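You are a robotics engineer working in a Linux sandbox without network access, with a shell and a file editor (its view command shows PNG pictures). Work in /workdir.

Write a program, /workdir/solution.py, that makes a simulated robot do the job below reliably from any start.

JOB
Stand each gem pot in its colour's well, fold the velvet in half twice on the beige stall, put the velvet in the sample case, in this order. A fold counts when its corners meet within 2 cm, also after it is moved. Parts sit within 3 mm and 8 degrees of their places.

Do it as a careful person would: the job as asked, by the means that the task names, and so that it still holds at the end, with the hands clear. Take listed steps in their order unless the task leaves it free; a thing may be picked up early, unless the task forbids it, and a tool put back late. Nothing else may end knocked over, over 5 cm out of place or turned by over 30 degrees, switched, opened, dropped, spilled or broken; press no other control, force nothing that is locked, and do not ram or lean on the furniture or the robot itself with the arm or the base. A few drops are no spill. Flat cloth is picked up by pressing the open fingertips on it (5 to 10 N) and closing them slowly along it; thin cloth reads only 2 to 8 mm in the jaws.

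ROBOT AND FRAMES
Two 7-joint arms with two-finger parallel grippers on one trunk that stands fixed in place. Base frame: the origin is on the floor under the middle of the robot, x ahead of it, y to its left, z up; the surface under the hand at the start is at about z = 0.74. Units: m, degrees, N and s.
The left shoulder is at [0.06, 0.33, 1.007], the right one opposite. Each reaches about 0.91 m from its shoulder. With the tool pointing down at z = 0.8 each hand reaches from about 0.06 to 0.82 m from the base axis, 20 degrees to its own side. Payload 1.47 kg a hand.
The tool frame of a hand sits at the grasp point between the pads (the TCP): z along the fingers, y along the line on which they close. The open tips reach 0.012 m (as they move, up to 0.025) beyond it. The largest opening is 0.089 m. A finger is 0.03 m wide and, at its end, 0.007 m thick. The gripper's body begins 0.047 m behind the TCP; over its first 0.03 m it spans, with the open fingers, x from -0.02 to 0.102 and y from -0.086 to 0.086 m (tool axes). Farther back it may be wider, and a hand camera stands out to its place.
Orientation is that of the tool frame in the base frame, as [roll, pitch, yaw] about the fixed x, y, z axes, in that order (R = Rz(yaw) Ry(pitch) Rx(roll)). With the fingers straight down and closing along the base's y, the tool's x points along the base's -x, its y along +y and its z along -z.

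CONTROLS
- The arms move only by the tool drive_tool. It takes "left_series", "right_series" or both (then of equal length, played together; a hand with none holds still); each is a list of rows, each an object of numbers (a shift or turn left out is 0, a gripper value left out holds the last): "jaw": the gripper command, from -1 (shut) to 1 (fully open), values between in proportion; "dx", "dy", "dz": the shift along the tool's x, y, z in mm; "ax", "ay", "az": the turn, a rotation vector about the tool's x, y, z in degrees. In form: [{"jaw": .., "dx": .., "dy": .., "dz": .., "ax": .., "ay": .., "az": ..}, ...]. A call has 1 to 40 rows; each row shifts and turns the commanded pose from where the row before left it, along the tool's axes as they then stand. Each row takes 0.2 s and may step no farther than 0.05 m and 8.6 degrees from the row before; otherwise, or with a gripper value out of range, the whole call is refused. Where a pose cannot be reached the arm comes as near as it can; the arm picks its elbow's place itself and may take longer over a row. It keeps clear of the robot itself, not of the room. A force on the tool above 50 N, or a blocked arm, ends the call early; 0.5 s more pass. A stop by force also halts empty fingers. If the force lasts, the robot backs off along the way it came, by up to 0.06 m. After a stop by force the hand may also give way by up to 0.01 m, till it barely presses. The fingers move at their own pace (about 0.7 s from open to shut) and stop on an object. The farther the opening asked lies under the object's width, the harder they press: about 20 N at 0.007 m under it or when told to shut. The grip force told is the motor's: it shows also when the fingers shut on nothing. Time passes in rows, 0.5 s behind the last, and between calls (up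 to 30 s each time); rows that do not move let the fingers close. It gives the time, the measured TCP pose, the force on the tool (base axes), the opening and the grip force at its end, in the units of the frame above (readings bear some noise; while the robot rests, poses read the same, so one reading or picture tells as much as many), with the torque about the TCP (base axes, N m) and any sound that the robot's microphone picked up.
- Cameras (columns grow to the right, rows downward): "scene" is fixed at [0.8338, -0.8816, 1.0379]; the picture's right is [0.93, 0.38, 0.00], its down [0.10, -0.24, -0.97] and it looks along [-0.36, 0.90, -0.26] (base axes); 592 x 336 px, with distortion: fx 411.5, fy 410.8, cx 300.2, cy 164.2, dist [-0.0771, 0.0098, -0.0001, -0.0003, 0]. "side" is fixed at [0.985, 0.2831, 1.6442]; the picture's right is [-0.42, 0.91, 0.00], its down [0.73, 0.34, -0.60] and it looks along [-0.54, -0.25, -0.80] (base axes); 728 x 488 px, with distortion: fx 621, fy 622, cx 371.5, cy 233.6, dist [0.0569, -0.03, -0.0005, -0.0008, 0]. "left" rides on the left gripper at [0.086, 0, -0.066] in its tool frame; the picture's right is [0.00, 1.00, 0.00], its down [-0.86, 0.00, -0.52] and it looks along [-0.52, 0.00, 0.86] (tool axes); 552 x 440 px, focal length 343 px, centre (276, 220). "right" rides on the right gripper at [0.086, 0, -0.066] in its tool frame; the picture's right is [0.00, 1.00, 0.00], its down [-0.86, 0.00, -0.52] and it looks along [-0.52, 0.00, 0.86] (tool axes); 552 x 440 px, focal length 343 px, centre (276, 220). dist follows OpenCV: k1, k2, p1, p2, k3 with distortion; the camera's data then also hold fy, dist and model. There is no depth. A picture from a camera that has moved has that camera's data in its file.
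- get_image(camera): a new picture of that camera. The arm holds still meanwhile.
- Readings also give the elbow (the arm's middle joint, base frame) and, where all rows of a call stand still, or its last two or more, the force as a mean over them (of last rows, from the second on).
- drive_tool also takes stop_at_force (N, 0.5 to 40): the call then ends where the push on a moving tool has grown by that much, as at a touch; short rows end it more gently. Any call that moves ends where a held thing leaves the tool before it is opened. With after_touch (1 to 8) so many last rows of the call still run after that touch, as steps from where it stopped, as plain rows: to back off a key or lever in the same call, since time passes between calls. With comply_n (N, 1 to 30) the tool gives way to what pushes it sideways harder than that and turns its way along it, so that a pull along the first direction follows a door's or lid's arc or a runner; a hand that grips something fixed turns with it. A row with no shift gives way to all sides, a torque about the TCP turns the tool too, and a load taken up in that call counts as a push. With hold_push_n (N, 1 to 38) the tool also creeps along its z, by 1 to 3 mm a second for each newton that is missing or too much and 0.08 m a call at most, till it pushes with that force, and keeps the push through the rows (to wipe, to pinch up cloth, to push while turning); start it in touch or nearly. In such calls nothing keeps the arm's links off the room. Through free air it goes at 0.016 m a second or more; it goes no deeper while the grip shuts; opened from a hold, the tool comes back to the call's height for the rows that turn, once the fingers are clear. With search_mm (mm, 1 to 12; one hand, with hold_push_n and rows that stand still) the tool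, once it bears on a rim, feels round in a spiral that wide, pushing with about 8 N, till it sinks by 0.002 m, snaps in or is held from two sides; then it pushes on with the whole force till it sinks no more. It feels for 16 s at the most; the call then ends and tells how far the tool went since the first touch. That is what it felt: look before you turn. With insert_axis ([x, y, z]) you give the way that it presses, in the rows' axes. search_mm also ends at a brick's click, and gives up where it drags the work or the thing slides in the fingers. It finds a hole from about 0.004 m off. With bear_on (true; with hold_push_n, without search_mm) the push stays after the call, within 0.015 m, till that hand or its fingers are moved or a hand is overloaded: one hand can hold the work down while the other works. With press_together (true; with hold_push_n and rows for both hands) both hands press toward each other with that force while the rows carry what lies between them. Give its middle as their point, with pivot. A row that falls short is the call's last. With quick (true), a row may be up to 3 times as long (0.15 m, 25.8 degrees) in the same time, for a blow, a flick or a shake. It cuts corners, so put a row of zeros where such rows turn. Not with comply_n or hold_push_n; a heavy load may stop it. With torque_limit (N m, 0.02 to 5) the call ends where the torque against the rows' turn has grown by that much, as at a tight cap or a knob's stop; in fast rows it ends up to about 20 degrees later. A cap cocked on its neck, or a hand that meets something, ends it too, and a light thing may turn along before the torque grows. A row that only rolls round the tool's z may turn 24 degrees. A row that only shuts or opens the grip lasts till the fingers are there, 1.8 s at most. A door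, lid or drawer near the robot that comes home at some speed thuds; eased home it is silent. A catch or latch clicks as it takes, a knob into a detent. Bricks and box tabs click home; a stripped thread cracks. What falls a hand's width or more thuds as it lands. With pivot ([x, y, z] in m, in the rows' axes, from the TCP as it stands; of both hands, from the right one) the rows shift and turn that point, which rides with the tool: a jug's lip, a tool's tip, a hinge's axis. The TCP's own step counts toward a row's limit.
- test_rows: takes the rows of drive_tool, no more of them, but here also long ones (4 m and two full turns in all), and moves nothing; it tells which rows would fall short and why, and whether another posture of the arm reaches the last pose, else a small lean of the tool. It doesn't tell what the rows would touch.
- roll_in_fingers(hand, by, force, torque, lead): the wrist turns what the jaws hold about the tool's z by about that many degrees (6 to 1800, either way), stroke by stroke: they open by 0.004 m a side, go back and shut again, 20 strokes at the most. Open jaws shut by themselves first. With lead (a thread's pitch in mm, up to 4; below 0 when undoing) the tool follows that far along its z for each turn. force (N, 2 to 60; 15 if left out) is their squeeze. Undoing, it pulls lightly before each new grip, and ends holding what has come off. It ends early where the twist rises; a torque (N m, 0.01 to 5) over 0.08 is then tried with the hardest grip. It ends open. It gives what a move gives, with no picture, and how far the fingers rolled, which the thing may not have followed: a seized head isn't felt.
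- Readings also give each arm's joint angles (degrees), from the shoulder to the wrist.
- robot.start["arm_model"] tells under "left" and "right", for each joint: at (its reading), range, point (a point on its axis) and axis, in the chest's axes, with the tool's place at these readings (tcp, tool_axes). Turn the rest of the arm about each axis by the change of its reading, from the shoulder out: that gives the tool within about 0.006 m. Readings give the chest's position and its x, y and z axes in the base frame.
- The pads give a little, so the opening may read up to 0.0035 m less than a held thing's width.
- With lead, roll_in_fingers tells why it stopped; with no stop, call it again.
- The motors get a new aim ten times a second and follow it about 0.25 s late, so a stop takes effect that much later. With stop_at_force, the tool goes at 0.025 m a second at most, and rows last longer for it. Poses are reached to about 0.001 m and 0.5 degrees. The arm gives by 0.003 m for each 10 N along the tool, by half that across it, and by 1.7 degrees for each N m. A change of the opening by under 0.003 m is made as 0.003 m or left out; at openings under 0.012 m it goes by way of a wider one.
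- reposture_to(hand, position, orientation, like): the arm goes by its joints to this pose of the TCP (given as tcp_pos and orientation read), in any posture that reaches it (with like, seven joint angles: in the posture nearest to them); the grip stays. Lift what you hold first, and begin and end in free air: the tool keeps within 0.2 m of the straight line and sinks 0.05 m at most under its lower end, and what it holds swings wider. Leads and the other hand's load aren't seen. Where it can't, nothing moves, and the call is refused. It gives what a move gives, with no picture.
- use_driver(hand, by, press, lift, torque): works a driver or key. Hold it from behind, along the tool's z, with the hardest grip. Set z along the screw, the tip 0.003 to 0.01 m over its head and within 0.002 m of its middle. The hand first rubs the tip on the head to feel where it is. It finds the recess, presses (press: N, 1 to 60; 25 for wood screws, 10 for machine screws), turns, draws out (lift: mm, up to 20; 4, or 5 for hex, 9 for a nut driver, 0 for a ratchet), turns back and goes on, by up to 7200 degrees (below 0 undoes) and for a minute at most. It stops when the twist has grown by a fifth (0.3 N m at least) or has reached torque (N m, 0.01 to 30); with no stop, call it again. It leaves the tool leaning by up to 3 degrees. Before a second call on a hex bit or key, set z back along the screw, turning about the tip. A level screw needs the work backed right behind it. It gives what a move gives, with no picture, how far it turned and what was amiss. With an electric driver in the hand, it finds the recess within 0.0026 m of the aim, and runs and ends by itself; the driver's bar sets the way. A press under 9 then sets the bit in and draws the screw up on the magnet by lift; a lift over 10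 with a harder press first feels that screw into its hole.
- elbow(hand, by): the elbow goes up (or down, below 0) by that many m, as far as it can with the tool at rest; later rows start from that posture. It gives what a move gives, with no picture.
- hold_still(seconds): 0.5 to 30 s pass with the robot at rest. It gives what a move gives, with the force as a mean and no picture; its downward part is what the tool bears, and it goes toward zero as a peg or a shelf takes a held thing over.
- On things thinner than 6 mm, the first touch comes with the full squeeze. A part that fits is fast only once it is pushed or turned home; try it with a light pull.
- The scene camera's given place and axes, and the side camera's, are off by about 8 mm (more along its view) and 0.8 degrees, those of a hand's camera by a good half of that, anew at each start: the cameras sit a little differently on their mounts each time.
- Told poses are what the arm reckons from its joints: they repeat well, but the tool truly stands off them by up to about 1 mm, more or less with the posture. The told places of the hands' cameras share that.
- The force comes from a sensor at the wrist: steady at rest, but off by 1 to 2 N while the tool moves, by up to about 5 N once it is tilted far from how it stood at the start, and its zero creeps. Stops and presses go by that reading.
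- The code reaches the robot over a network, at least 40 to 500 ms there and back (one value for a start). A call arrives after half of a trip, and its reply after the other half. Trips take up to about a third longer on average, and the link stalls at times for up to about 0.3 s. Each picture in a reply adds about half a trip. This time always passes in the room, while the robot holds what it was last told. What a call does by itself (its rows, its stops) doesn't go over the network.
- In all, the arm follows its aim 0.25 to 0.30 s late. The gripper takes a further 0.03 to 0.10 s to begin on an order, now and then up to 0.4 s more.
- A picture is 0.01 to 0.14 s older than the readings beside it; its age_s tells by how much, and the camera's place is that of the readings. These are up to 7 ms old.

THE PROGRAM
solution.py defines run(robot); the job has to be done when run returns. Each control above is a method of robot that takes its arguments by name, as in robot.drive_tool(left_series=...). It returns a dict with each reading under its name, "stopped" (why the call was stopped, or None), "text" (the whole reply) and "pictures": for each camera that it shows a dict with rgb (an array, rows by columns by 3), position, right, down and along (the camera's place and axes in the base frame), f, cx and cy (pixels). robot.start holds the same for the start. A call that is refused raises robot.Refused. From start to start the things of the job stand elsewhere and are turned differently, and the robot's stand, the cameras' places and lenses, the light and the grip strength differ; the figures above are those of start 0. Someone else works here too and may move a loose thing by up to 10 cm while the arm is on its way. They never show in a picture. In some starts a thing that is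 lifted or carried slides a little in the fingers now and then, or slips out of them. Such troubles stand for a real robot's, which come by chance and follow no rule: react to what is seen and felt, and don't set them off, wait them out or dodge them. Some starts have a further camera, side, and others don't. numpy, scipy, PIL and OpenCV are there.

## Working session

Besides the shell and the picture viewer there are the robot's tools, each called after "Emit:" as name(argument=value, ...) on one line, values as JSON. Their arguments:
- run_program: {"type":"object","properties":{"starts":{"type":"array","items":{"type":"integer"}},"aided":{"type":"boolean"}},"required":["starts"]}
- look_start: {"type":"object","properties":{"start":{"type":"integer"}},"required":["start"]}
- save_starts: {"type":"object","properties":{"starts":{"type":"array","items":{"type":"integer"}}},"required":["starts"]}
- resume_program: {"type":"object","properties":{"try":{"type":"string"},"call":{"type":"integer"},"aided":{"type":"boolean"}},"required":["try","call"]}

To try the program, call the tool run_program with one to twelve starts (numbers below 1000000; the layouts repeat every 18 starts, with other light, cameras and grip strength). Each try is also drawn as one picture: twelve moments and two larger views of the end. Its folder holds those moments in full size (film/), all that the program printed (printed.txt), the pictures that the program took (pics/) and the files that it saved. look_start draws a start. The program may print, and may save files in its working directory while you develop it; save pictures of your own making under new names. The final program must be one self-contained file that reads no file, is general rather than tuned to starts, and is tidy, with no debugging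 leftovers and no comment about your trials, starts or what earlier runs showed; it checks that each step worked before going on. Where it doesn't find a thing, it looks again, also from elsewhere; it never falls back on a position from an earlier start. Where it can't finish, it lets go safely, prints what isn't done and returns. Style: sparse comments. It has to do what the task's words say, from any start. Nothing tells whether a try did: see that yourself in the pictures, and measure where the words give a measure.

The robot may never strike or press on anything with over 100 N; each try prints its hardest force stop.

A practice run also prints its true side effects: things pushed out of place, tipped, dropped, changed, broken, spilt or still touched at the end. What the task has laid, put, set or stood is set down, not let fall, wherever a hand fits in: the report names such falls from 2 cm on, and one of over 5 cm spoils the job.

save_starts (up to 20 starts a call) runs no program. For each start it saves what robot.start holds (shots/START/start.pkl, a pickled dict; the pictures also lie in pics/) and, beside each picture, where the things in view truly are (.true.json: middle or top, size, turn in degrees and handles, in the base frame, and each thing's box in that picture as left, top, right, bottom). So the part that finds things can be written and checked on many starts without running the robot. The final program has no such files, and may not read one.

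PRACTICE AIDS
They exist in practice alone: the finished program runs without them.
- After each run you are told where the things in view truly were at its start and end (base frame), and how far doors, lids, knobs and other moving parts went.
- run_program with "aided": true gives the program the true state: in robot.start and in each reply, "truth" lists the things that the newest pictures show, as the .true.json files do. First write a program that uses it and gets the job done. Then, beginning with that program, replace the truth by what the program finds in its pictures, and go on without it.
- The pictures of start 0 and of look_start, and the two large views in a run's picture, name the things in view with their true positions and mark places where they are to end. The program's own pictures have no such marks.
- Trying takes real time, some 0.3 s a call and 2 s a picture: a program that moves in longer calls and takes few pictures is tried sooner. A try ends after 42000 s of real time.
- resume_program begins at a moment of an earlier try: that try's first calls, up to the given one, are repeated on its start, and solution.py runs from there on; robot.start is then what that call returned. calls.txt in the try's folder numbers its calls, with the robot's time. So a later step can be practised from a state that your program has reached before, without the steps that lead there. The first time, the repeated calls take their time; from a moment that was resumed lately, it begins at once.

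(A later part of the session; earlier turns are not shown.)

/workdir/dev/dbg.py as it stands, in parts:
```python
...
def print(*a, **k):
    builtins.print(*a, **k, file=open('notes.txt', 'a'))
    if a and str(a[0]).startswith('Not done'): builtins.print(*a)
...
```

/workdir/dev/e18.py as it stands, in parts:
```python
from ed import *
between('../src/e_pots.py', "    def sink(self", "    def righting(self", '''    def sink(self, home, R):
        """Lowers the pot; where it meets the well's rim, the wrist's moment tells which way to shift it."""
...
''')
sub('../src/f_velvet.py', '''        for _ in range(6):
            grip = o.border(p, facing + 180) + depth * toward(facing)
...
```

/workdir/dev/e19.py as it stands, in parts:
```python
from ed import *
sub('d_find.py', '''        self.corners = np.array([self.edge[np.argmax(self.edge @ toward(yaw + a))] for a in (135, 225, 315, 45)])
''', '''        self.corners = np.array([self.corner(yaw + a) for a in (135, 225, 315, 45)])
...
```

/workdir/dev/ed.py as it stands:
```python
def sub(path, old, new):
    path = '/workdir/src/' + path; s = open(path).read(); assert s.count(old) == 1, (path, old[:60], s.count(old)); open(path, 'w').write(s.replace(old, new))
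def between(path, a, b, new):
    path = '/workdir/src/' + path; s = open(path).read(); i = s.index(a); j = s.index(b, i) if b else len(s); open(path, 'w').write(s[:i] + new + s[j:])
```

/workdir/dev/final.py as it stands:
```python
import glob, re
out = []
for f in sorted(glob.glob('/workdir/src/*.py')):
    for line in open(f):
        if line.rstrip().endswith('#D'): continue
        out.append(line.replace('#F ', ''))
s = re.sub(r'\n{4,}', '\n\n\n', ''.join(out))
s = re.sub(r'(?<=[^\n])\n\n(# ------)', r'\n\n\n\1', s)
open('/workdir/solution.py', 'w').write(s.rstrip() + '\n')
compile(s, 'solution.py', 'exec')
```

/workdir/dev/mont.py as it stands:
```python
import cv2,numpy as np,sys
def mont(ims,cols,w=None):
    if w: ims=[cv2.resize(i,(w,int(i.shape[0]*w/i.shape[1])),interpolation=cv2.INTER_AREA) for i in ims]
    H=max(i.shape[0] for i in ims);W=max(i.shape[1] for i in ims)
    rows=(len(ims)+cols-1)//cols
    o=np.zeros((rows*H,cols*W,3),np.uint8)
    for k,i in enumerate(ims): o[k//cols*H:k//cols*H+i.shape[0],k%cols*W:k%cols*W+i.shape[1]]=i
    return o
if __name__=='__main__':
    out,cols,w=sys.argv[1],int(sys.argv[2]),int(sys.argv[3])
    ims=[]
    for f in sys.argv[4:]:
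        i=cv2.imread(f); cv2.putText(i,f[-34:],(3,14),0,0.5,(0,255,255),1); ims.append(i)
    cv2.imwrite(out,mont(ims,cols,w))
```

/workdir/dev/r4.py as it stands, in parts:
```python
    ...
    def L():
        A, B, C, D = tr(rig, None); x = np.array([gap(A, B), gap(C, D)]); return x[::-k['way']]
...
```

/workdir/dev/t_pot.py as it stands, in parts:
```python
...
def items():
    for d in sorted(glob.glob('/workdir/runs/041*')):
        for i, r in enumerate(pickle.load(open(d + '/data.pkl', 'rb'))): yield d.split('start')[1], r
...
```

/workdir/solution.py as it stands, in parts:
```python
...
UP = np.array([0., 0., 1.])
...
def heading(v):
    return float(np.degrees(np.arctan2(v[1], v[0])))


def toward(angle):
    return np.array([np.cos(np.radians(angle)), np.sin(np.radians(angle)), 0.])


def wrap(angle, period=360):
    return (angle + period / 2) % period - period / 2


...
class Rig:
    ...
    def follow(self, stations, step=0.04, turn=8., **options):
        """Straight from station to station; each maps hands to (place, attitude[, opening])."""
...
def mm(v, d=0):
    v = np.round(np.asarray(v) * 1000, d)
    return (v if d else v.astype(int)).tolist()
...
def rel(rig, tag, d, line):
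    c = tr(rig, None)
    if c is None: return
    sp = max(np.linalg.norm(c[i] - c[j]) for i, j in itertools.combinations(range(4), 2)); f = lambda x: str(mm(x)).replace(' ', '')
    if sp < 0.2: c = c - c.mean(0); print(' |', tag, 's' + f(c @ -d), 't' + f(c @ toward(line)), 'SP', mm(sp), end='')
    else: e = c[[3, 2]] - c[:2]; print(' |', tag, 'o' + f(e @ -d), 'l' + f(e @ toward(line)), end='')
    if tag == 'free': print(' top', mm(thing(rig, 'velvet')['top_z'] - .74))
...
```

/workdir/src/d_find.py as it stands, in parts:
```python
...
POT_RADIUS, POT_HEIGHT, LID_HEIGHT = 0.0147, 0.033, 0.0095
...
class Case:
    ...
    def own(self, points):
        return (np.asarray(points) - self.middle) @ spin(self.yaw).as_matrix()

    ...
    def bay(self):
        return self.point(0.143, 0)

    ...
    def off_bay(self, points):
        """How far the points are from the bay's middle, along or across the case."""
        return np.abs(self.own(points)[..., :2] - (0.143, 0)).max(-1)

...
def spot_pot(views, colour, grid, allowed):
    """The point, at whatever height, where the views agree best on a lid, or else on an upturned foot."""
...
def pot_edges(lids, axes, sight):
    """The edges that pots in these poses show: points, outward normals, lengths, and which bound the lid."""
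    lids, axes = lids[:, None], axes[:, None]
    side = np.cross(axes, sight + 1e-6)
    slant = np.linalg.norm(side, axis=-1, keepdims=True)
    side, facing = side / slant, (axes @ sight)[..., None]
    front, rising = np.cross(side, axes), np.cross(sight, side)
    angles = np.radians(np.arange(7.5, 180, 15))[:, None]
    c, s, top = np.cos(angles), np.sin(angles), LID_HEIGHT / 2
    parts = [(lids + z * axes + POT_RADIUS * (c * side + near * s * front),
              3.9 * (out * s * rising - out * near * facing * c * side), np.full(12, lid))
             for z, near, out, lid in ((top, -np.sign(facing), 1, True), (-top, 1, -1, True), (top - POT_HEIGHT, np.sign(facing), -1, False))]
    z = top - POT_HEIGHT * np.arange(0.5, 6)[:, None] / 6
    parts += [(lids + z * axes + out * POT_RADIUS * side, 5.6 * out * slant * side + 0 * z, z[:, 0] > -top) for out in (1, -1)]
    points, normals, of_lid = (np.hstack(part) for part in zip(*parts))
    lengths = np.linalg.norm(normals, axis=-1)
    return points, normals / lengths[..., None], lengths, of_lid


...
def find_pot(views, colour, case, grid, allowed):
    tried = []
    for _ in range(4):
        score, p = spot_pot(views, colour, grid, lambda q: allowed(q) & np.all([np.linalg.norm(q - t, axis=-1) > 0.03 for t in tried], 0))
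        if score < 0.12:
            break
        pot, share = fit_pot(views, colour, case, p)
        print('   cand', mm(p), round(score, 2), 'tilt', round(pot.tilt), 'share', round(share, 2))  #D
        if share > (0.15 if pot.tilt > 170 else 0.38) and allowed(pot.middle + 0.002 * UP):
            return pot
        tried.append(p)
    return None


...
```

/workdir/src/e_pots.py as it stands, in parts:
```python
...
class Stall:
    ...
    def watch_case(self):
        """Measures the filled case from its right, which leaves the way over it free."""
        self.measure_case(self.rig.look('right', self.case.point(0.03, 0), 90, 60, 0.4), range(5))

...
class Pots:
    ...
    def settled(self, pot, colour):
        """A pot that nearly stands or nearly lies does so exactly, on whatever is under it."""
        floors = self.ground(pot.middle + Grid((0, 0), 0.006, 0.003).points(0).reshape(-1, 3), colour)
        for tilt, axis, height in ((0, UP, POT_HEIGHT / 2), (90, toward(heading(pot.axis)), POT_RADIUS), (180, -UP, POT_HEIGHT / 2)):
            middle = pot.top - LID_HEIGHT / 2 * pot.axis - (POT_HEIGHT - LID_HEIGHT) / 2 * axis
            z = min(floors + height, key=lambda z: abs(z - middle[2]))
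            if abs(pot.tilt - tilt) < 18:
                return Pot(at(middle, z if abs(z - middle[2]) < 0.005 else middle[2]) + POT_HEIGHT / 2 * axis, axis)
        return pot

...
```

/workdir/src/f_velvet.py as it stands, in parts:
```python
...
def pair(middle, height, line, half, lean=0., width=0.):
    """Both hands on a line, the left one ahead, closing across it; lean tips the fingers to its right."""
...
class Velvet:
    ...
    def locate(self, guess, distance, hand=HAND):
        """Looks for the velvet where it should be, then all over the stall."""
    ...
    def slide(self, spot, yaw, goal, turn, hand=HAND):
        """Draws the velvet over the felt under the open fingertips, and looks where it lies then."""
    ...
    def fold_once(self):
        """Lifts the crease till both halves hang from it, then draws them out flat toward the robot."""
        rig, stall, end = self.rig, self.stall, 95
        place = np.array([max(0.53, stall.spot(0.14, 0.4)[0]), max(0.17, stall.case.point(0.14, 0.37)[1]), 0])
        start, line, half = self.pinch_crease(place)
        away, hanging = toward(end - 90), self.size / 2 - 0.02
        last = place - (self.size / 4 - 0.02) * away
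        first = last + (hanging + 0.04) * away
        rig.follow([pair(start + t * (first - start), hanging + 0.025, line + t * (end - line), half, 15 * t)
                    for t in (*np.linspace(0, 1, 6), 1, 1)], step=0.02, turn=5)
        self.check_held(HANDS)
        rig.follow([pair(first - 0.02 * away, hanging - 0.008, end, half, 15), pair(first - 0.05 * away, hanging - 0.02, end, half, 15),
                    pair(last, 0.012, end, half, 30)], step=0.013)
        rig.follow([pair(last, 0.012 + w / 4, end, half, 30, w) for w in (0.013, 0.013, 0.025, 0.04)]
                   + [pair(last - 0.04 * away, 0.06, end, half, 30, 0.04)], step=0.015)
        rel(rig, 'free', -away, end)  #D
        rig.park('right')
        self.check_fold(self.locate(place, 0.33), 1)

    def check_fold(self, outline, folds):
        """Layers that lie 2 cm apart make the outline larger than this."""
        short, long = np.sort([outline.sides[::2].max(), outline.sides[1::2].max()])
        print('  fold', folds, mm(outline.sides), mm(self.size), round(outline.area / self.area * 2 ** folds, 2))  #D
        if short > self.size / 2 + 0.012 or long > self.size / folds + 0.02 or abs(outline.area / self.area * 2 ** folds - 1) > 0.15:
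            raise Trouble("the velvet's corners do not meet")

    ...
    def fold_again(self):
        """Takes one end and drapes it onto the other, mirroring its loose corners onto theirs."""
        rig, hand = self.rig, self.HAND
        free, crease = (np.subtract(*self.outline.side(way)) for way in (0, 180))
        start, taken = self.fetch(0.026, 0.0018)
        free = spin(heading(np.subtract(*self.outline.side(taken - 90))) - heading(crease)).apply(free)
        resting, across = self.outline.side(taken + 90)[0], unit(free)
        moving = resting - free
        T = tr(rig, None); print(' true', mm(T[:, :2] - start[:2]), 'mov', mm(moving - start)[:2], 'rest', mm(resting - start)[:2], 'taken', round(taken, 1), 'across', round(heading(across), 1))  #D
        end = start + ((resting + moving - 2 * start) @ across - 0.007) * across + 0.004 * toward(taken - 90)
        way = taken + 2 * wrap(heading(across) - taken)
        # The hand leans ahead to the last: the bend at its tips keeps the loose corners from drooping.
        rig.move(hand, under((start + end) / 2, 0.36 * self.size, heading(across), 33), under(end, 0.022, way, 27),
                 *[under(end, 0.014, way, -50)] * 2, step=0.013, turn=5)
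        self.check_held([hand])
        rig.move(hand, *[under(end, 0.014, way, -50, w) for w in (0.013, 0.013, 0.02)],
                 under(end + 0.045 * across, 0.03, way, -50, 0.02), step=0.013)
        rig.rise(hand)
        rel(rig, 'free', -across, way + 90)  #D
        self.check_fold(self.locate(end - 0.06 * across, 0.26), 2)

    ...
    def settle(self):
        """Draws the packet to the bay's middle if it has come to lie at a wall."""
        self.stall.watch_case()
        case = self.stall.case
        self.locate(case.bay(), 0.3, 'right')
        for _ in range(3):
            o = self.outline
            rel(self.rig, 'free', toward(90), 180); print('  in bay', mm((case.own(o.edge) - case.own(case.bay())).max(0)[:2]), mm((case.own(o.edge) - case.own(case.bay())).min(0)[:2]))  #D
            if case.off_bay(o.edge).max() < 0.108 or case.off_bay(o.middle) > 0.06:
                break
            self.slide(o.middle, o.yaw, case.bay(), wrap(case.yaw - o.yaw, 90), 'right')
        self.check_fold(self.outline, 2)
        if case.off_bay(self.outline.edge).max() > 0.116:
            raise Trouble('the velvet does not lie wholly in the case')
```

View /tmp/m.png

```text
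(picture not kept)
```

```bash
cd /workdir; r=runs/067_start1018; head -20 $r/notes.txt | cut -c1-200; sed -n 14,40p $r/log.txt; ls $r/pics | grep png | head -24 | tr '\n' ' '; grep -v -e '^   case' runs/066_start1018/notes.txt | head -12 | cut -c1-200
```

```text
rims [-98, 923, 0] 179.6 90.0
green -90 0 lid [-0.4, -1.6] 0.98 moved 1
   astray right [386, -185, 828] [60, 20, -1] 0.2
   STOP 65.0 stopped in row 11 (right hand): the held thing left the tool; the commanded pose is now the measured one
   carried ([-48, 4, 64], 0) 0.0204   red 7.1 0.0   yellow 7.7 0.0   green 8.4 0.0   blue 6.5 0.0   black 4.7 0.0
   cand [444, -114, 762] 0.68 tilt 0 share 0.87
  fit green [443, -117, 762] tilt 0 to 27 share 0 | err [1, 0, -1] [1, 0, -1] true tilt 0 yaw 97.0
green -90 0 lid [-0.2, -0.4] 1.0 moved 1
   carried ([-1, 0, 23], 0) 0.0296   case ([-0.3, -1.0], np.float64(-0.6)) was [-0.2, -0.6]
   pot-well [-0.7, -1.0] depth [1.1, 0.4, 0.3]
yellow -90 0 lid [-0.2, -0.7] 0.87 moved 2
   astray right [387, -139, 827] [100, 44, 0] 0.3
   STOP 142.8 stopped in row 6 (right hand): the held thing left the tool; the commanded pose is now the measured one
   carried ([-109, 158, 73], 90) 0.02   cand [361, -160, 762] 0.39 tilt 48 share 0.71
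   cand [363, -152, 768] 0.55 tilt 46 share 0.52
   cand [359, -163, 762] 0.73 tilt 122 share 0.83
   cand [372, -161, 768] 0.33 tilt 37 share 0.77
   cand [397, -173, 786] 0.14 tilt 57 share 0.26
   cand [364, -173, 762] 0.2 tilt 68 share 0.57
   cand [373, -197, 780] 0.14 tilt 103 share 0.18
107.6 right 4 [442, -117, 786] [0.1, 0.0, 0.4] 30 {}
110.6 right 10 [386, -186, 827] [0.2, -1.0, -0.2] 30 {}
112.9 right 3 [386, -206, 827] [-0.0, -0.4, -0.1] 30 {}
114.9 right 5 [386, -206, 807] [0.1, -0.4, -0.1] 30 {}
116.0 right 1 [386, -206, 807] [0.1, -0.4, -0.0] 30 {}
117.2 right 1 [386, -206, 807] [0.1, -0.4, -0.0] 30 {}
122.3 right 22 [387, -206, 786] [0.5, 0.3, 5.0] 30 {'stop_at_force': 3}
125.6 right 12 [387, -206, 787] [0.6, 0.1, 0.3] 30 {'hold_push_n': 5, 'insert_axis': [0.0, -1.2246467991473532e-16, 1.0]}
127.6 right 2 [387, -206, 787] [-0.2, 0.0, 0.0] 41 {}
129.2 right 3 [386, -206, 867] [-1.5, -0.1, -3.1] 41 {}
134.1 right 2 [488, -9, 835] [-0.7, 0.1, -0.2] 70 {}
138.6 right 14 [487, -8, 780] [0.2, 0.3, -0.3] 46 {'stop_at_force': 8}
140.7 right 4 [487, -8, 780] [-0.1, 0.0, 0.0] 30 {}
142.8 right 13 [487, -95, 828] [99.6, 43.5, 0.5] 20 {}
144.6 right 2 [487, -95, 828] [-0.2, -0.2, 0.1] 42 {}
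145.9 right 2 [487, -95, 870] [0.1, 0.2, -0.1] 42 {}
150.6 right 2 [487, -149, 905] [0.2, 0.2, 0.2] 89 {}
000_left.png 000_right.png 000_scene.png 000_side.png 004_left.png 007_left.png 011_left.png 015_right.png 018_right.png 022_right.png 026_right.png 029_left.png 034_right.png 045_right.png 048_right.png 050_right.png 052_right.png 055_right.png 058_right.png 062_right.png 067_right.png 082_right.png 092_right.png 094_right.png rims [-99, 923, 0] 179.7 90.0
green -90 0 lid [-0.1, -1.2] 0.96 moved 1
   carried ([0, 0, 24], 0) 0.03   case ([-0.1, -0.8], np.float64(-0.4)) was [-0.0, -0.0]
   pot-well [-0.7, 0.0] depth [1.1, 0.6, 0.0]
yellow -90 0 lid [-0.2, -0.7] 0.82 moved 1
   carried ([0, 0, 24], 0) 0.03   case ([-0.3, -0.8], np.float64(-0.4)) was [0.2, -0.8]
   pot-well [0.3, -0.0] depth [0.7, 0.5, 0.1]
red 0 12 lid [0.6, -0.4] 1.0 moved 0
   carried ([-2, 0, 26], 0) 0.0296   case ([-0.2, -0.5], np.float64(-0.2)) was [0.1, -0.8]
   pot-well [0.3, -1.0] depth [1.0, 0.9, -0.1]
black -90 0 lid [-0.8, -1.3] 1.0 moved 1
   carried ([-2, 0, 23], 0) 0.03   case ([-0.4, -0.9], np.float64(-0.2)) was [-0.9, -0.5]
```

```bash
cd /workdir && r=runs/067_start1018; l=($(ls $r/pics/*.png | tail -n +22 | head -9)); python3 dev/mont.py /tmp/m.png 4 400 ${l[@]:0:8}; sed -n 66,86p $r/calls.txt | tr '\n' ';'
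```

```text
66 144.6 s drive_tool;67 145.9 s drive_tool;68 148.0 s reposture_to;69 150.6 s drive_tool;70 151.0 s get_image;71 154.1 s reposture_to;72 154.5 s get_image;73 157.5 s reposture_to;74 157.9 s get_image;75 165.6 s reposture_to;76 166.0 s get_image;77 169.1 s reposture_to;78 169.5 s get_image;79 172.5 s reposture_to;80 172.9 s get_image;81 180.4 s reposture_to;82 180.8 s get_image;83 183.9 s reposture_to;84 184.4 s get_image;85 187.4 s reposture_to;86 187.8 s get_image;
```

View /tmp/m.png

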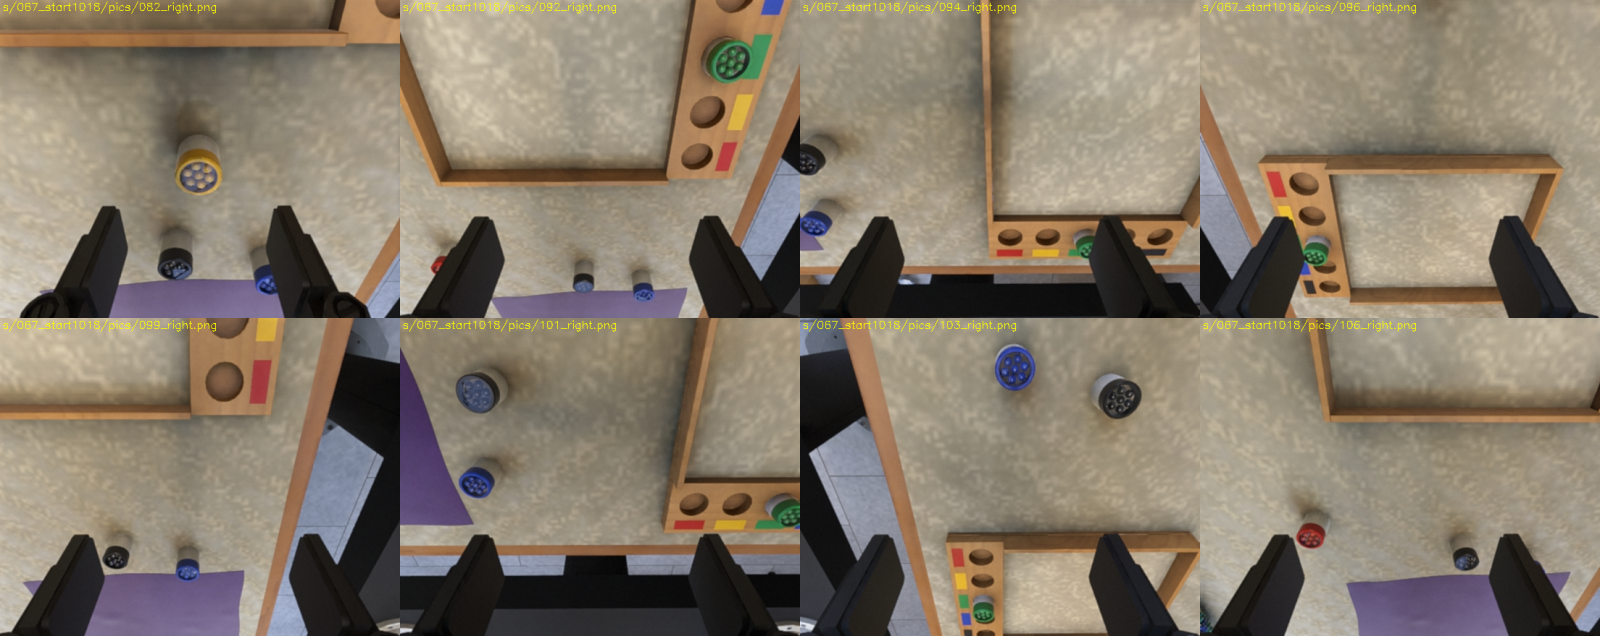

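```bash
cd /workdir && python3 - <<'EOF'
import glob, re, collections
z=collections.Counter(); n=0; runs=0
for r in sorted(glob.glob('runs/0*')):
    try: t=open(r+'/notes.txt').read()
    except: continue
    if 'carried' not in t: continue
    runs+=1; L=t.splitlines()
    for i,l in enumerate(L):
        m=re.search(r'carried \((\[.*?\]), (\d+)\) (\S+)', l)
        if not m: continue
        p=eval(m.group(1)); n+=1
        if float(m.group(3))>0.024: z[(p[2], int(m.group(2)))]+=1
        else:
            row=re.search(r'row (\d+)', L[i-1]); fit=re.search(r'fit \w+ (\[.*?\]) tilt (\d+)', '\n'.join(L[i:i+8]))
            print(r[5:], row and row.group(1), p, m.group(2), fit and fit.groups())
print(runs, n, sorted(z.items()))
EOF
```

```text
Traceback (most recent call last):
  File "<stdin>", line 12, in <module>
ValueError: could not convert string to float: '0.0203yellow'
```

```bash
cd /workdir && cat > dev/t_slip.py <<'EOF'
import glob, re, collections, sys
z=collections.Counter(); n=0; runs=0
for r in sorted(glob.glob('/workdir/runs/' + sys.argv[1] + '*')):
    try: t=open(r+'/notes.txt').read()
    except: continue
    if 'carried' not in t: continue
    runs+=1; L=t.splitlines()
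    for i,l in enumerate(L):
        m=re.search(r'carried \((\[.*?\]), (\d+)\) ([\d.]+)', l)
        if not m: continue
        p=eval(m.group(1)); n+=1
        if float(m.group(3))>0.024: z[(p[2], int(m.group(2)))]+=1
        else:
            row=re.search(r'row (\d+)', L[i-1]); fit=re.search(r'fit \w+ (\[.*?\]) tilt (\d+)', '\n'.join(L[i:i+8]))
            print(r[14:], row and row.group(1), p, m.group(2), fit and fit.groups())
print(runs, n, sorted(z.items()))
EOF
python3 dev/t_slip.py 0
```

```text
040_start12 6 [-38, -44, 71] 0 None
040_start16 10 [-42, -53, 41] 0 None
042_start16 8 [28, -25, 65] 0 ('[563, -260, 762]', '14')
044_start10 16 [-83, 6, 68] 90 ('[443, -112, 762]', '99')
044_start11 10 [10, -32, 66] 0 ('[660, -295, 762]', '9')
044_start17 4 [-36, -5, 72] 0 ('[498, -48, 757]', '7')
044_start17 13 [-49, 1, 66] 0 ('[496, -172, 763]', '4')
050_start11 6 [-50, 1, 71] 0 ('[536, -134, 756]', '4')
053_start200 8 [6, -49, 67] 90 ('[526, -211, 762]', '95')
053_start203 15 [-20, -56, 65] 0 ('[543, -332, 763]', '2')
053_start204 16 [1, -44, 65] 0 ('[384, -237, 762]', '12')
053_start208 22 [-1, -3, 52] 0 ('[390, -283, 775]', '33')
056_start215 5 [-52, -1, 71] 0 ('[594, -39, 756]', '1')
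056_start219 8 [-51, 2, 71] 0 ('[578, -107, 755]', '13')
060_start1009 7 [-53, 11, 71] 0 ('[381, -145, 756]', '1')
060_start1009 6 [-42, 27, 71] 0 ('[297, -37, 756]', '2')
060_start1015 11 [-36, -37, 64] 0 ('[526, -305, 762]', '5')
060_start1015 5 [-37, 10, 70] 0 ('[456, -120, 757]', '2')
066_start1009 4 [-35, 7, 71] 0 ('[370, -108, 756]', '1')
066_start1012 19 [0, -10, 53] 0 ('[399, -235, 775]', '4')
066_start1012 13 [-42, -37, 66] 0 ('[524, -250, 763]', '3')
066_start1015 4 [-89, 0, 74] 90 ('[553, -31, 755]', '89')
066_start203 21 [-2, -47, 65] 0 ('[397, -385, 762]', '3')
067_start1018 11 [-48, 4, 64] 0 ('[443, -117, 762]', '0')
067_start1018 6 [-109, 158, 73] 90 None
067_start1022 5 [-60, -6, 71] 0 ('[573, 12, 755]', '14')
067_start203 19 [46, -28, 65] 0 ('[398, -482, 762]', '9')
85 423 [((22, 0), 1), ((23, 0), 139), ((24, 0), 189), ((24, 1), 1), ((25, 0), 29), ((26, 0), 20), ((27, 0), 11), ((28, 0), 2), ((29, 0), 3), ((30, 1), 1)]
```

```bash
cd /workdir/dev && python3 - <<'EOF'
from ed import *
sub('f_velvet.py', "+ 0.004 * toward(taken - 90)", "+ 0.002 * toward(taken - 90)")
between('f_velvet.py', '''        """Draws the packet to the bay's middle if''', '''        self.check_fold(self.outline, 2)
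        if case''', '''        """Squares the packet in the bay's middle, clear of the walls."""
        self.stall.watch_case()
        case = self.stall.case
        self.locate(case.bay(), 0.3, 'right')
        for _ in range(2):
            o = self.outline
            off, turn = case.off_bay(o.middle), wrap(case.yaw - o.yaw, 90)
            rel(self.rig, 'free', toward(90), 180); print('  in bay', mm((case.own(o.edge) - case.own(case.bay())).max(0)[:2]), mm((case.own(o.edge) - case.own(case.bay())).min(0)[:2]))  #D
            if off < 0.06 and (off > 0.003 or abs(turn) > 4):
                self.slide(o.middle, o.yaw, case.bay(), turn, 'right')
''')
sub('d_find.py', '''    parts = [(lids + z * axes + POT_RADIUS * (c * side + near * s * front),
              3.9 * (out * s * rising - out * near * facing * c * side), np.full(12, lid))
             for z, near, out, lid in ((top, -np.sign(facing), 1, True), (-top, 1, -1, True), (top - POT_HEIGHT, np.sign(facing), -1, False))]
''', '''    arcs = (top, -np.sign(facing), 1, True), (-top, 1, -1, True), (top - POT_HEIGHT, np.sign(facing), -1, False)
    parts = [(lids + z * axes + POT_RADIUS * (c * side + near * s * front),
              3.9 * (out * s * rising - out * near * facing * c * side), np.full(12, lid)) for z, near, out, lid in arcs]
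''')
sub('d_find.py', '''    tried = []
    for _ in range(4):
        score, p = spot_pot(views, colour, grid, lambda q: allowed(q) & np.all([np.linalg.norm(q - t, axis=-1) > 0.03 for t in tried], 0))
''', '''    tried = []

    def untried(points):
        return allowed(points) & np.all([np.linalg.norm(points - p, axis=-1) > 0.03 for p in tried], 0)

    for _ in range(4):
        score, p = spot_pot(views, colour, grid, untried)
''')
sub('e_pots.py', '''        for tilt, axis, height in ((0, UP, POT_HEIGHT / 2), (90, toward(heading(pot.axis)), POT_RADIUS), (180, -UP, POT_HEIGHT / 2)):
''', '''        rests = (0, UP, POT_HEIGHT / 2), (90, toward(heading(pot.axis)), POT_RADIUS), (180, -UP, POT_HEIGHT / 2)
        for tilt, axis, height in rests:
''')
sub('f_velvet.py', '''        rig.follow([pair(first - 0.02 * away, hanging - 0.008, end, half, 15), pair(first - 0.05 * away, hanging - 0.02, end, half, 15),
''', '''        rig.follow([pair(first - 0.02 * away, hanging - 0.008, end, half, 15),
                    pair(first - 0.05 * away, hanging - 0.02, end, half, 15),
''')
sub('f_velvet.py', '''        if short > self.size / 2 + 0.012 or long > self.size / folds + 0.02 or abs(outline.area / self.area * 2 ** folds - 1) > 0.15:
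''', '''        excess = outline.area / self.area * 2 ** folds - 1
        if short > self.size / 2 + 0.012 or long > self.size / folds + 0.02 or abs(excess) > 0.15:
''')
EOF
cd ..; python3 dev/final.py; python3 dev/lint.py; cp solution.py dev/final_068.py; grep -h 'fold 2' runs/06[067]*/notes.txt | tr -s ' ' | tr '\n' ';'
```

```text
undefined set()
long []
['        print(f\'Not done: {", ".join(todo)} ({why}).\')']
 fold 2 [163, 158, 164, 168] 320 1.04; fold 2 [168, 171, 169, 165] 320 1.09; fold 2 [152, 157, 163, 167] 320 1.0; fold 2 [166, 169, 163, 164] 320 1.05; fold 2 [160, 161, 162, 168] 319 1.04; fold 2 [162, 163, 158, 162] 319 1.02; fold 2 [156, 158, 162, 166] 319 1.01; fold 2 [163, 160, 155, 162] 319 1.01; fold 2 [161, 159, 163, 170] 320 1.03; fold 2 [164, 165, 163, 161] 320 1.04; fold 2 [157, 158, 159, 166] 319 1.01; fold 2 [163, 164, 159, 164] 319 1.03; fold 2 [162, 159, 163, 167] 320 1.02; fold 2 [167, 166, 162, 167] 320 1.05; fold 2 [163, 158, 163, 169] 319 1.04; fold 2 [163, 167, 163, 165] 319 1.05; fold 2 [153, 159, 163, 166] 320 1.0; fold 2 [164, 167, 159, 168] 320 1.05; fold 2 [160, 158, 164, 168] 319 1.04; fold 2 [164, 164, 161, 161] 319 1.03; fold 2 [158, 159, 162, 171] 318 1.02; fold 2 [162, 163, 155, 160] 318 1.01; fold 2 [163, 159, 163, 164] 319 1.03; fold 2 [167, 170, 169, 163] 319 1.09; fold 2 [162, 158, 162, 166] 319 1.02; fold 2 [162, 162, 162, 165] 319 1.05; fold 2 [161, 160, 162, 169] 319 1.03; fold 2 [163, 164, 159, 161] 319 1.02; fold 2 [160, 162, 163, 170] 320 1.04; fold 2 [164, 166, 162, 165] 320 1.04; fold 2 [165, 159, 164, 168] 319 1.04; fold 2 [164, 164, 165, 168] 319 1.07; fold 2 [159, 159, 163, 168] 320 1.02; fold 2 [161, 166, 158, 163] 320 1.01; fold 2 [160, 161, 162, 169] 319 1.04; fold 2 [162, 163, 158, 166] 319 1.03; fold 2 [162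, 158, 163, 167] 319 1.02; fold 2 [165, 167, 165, 166] 319 1.07;
```

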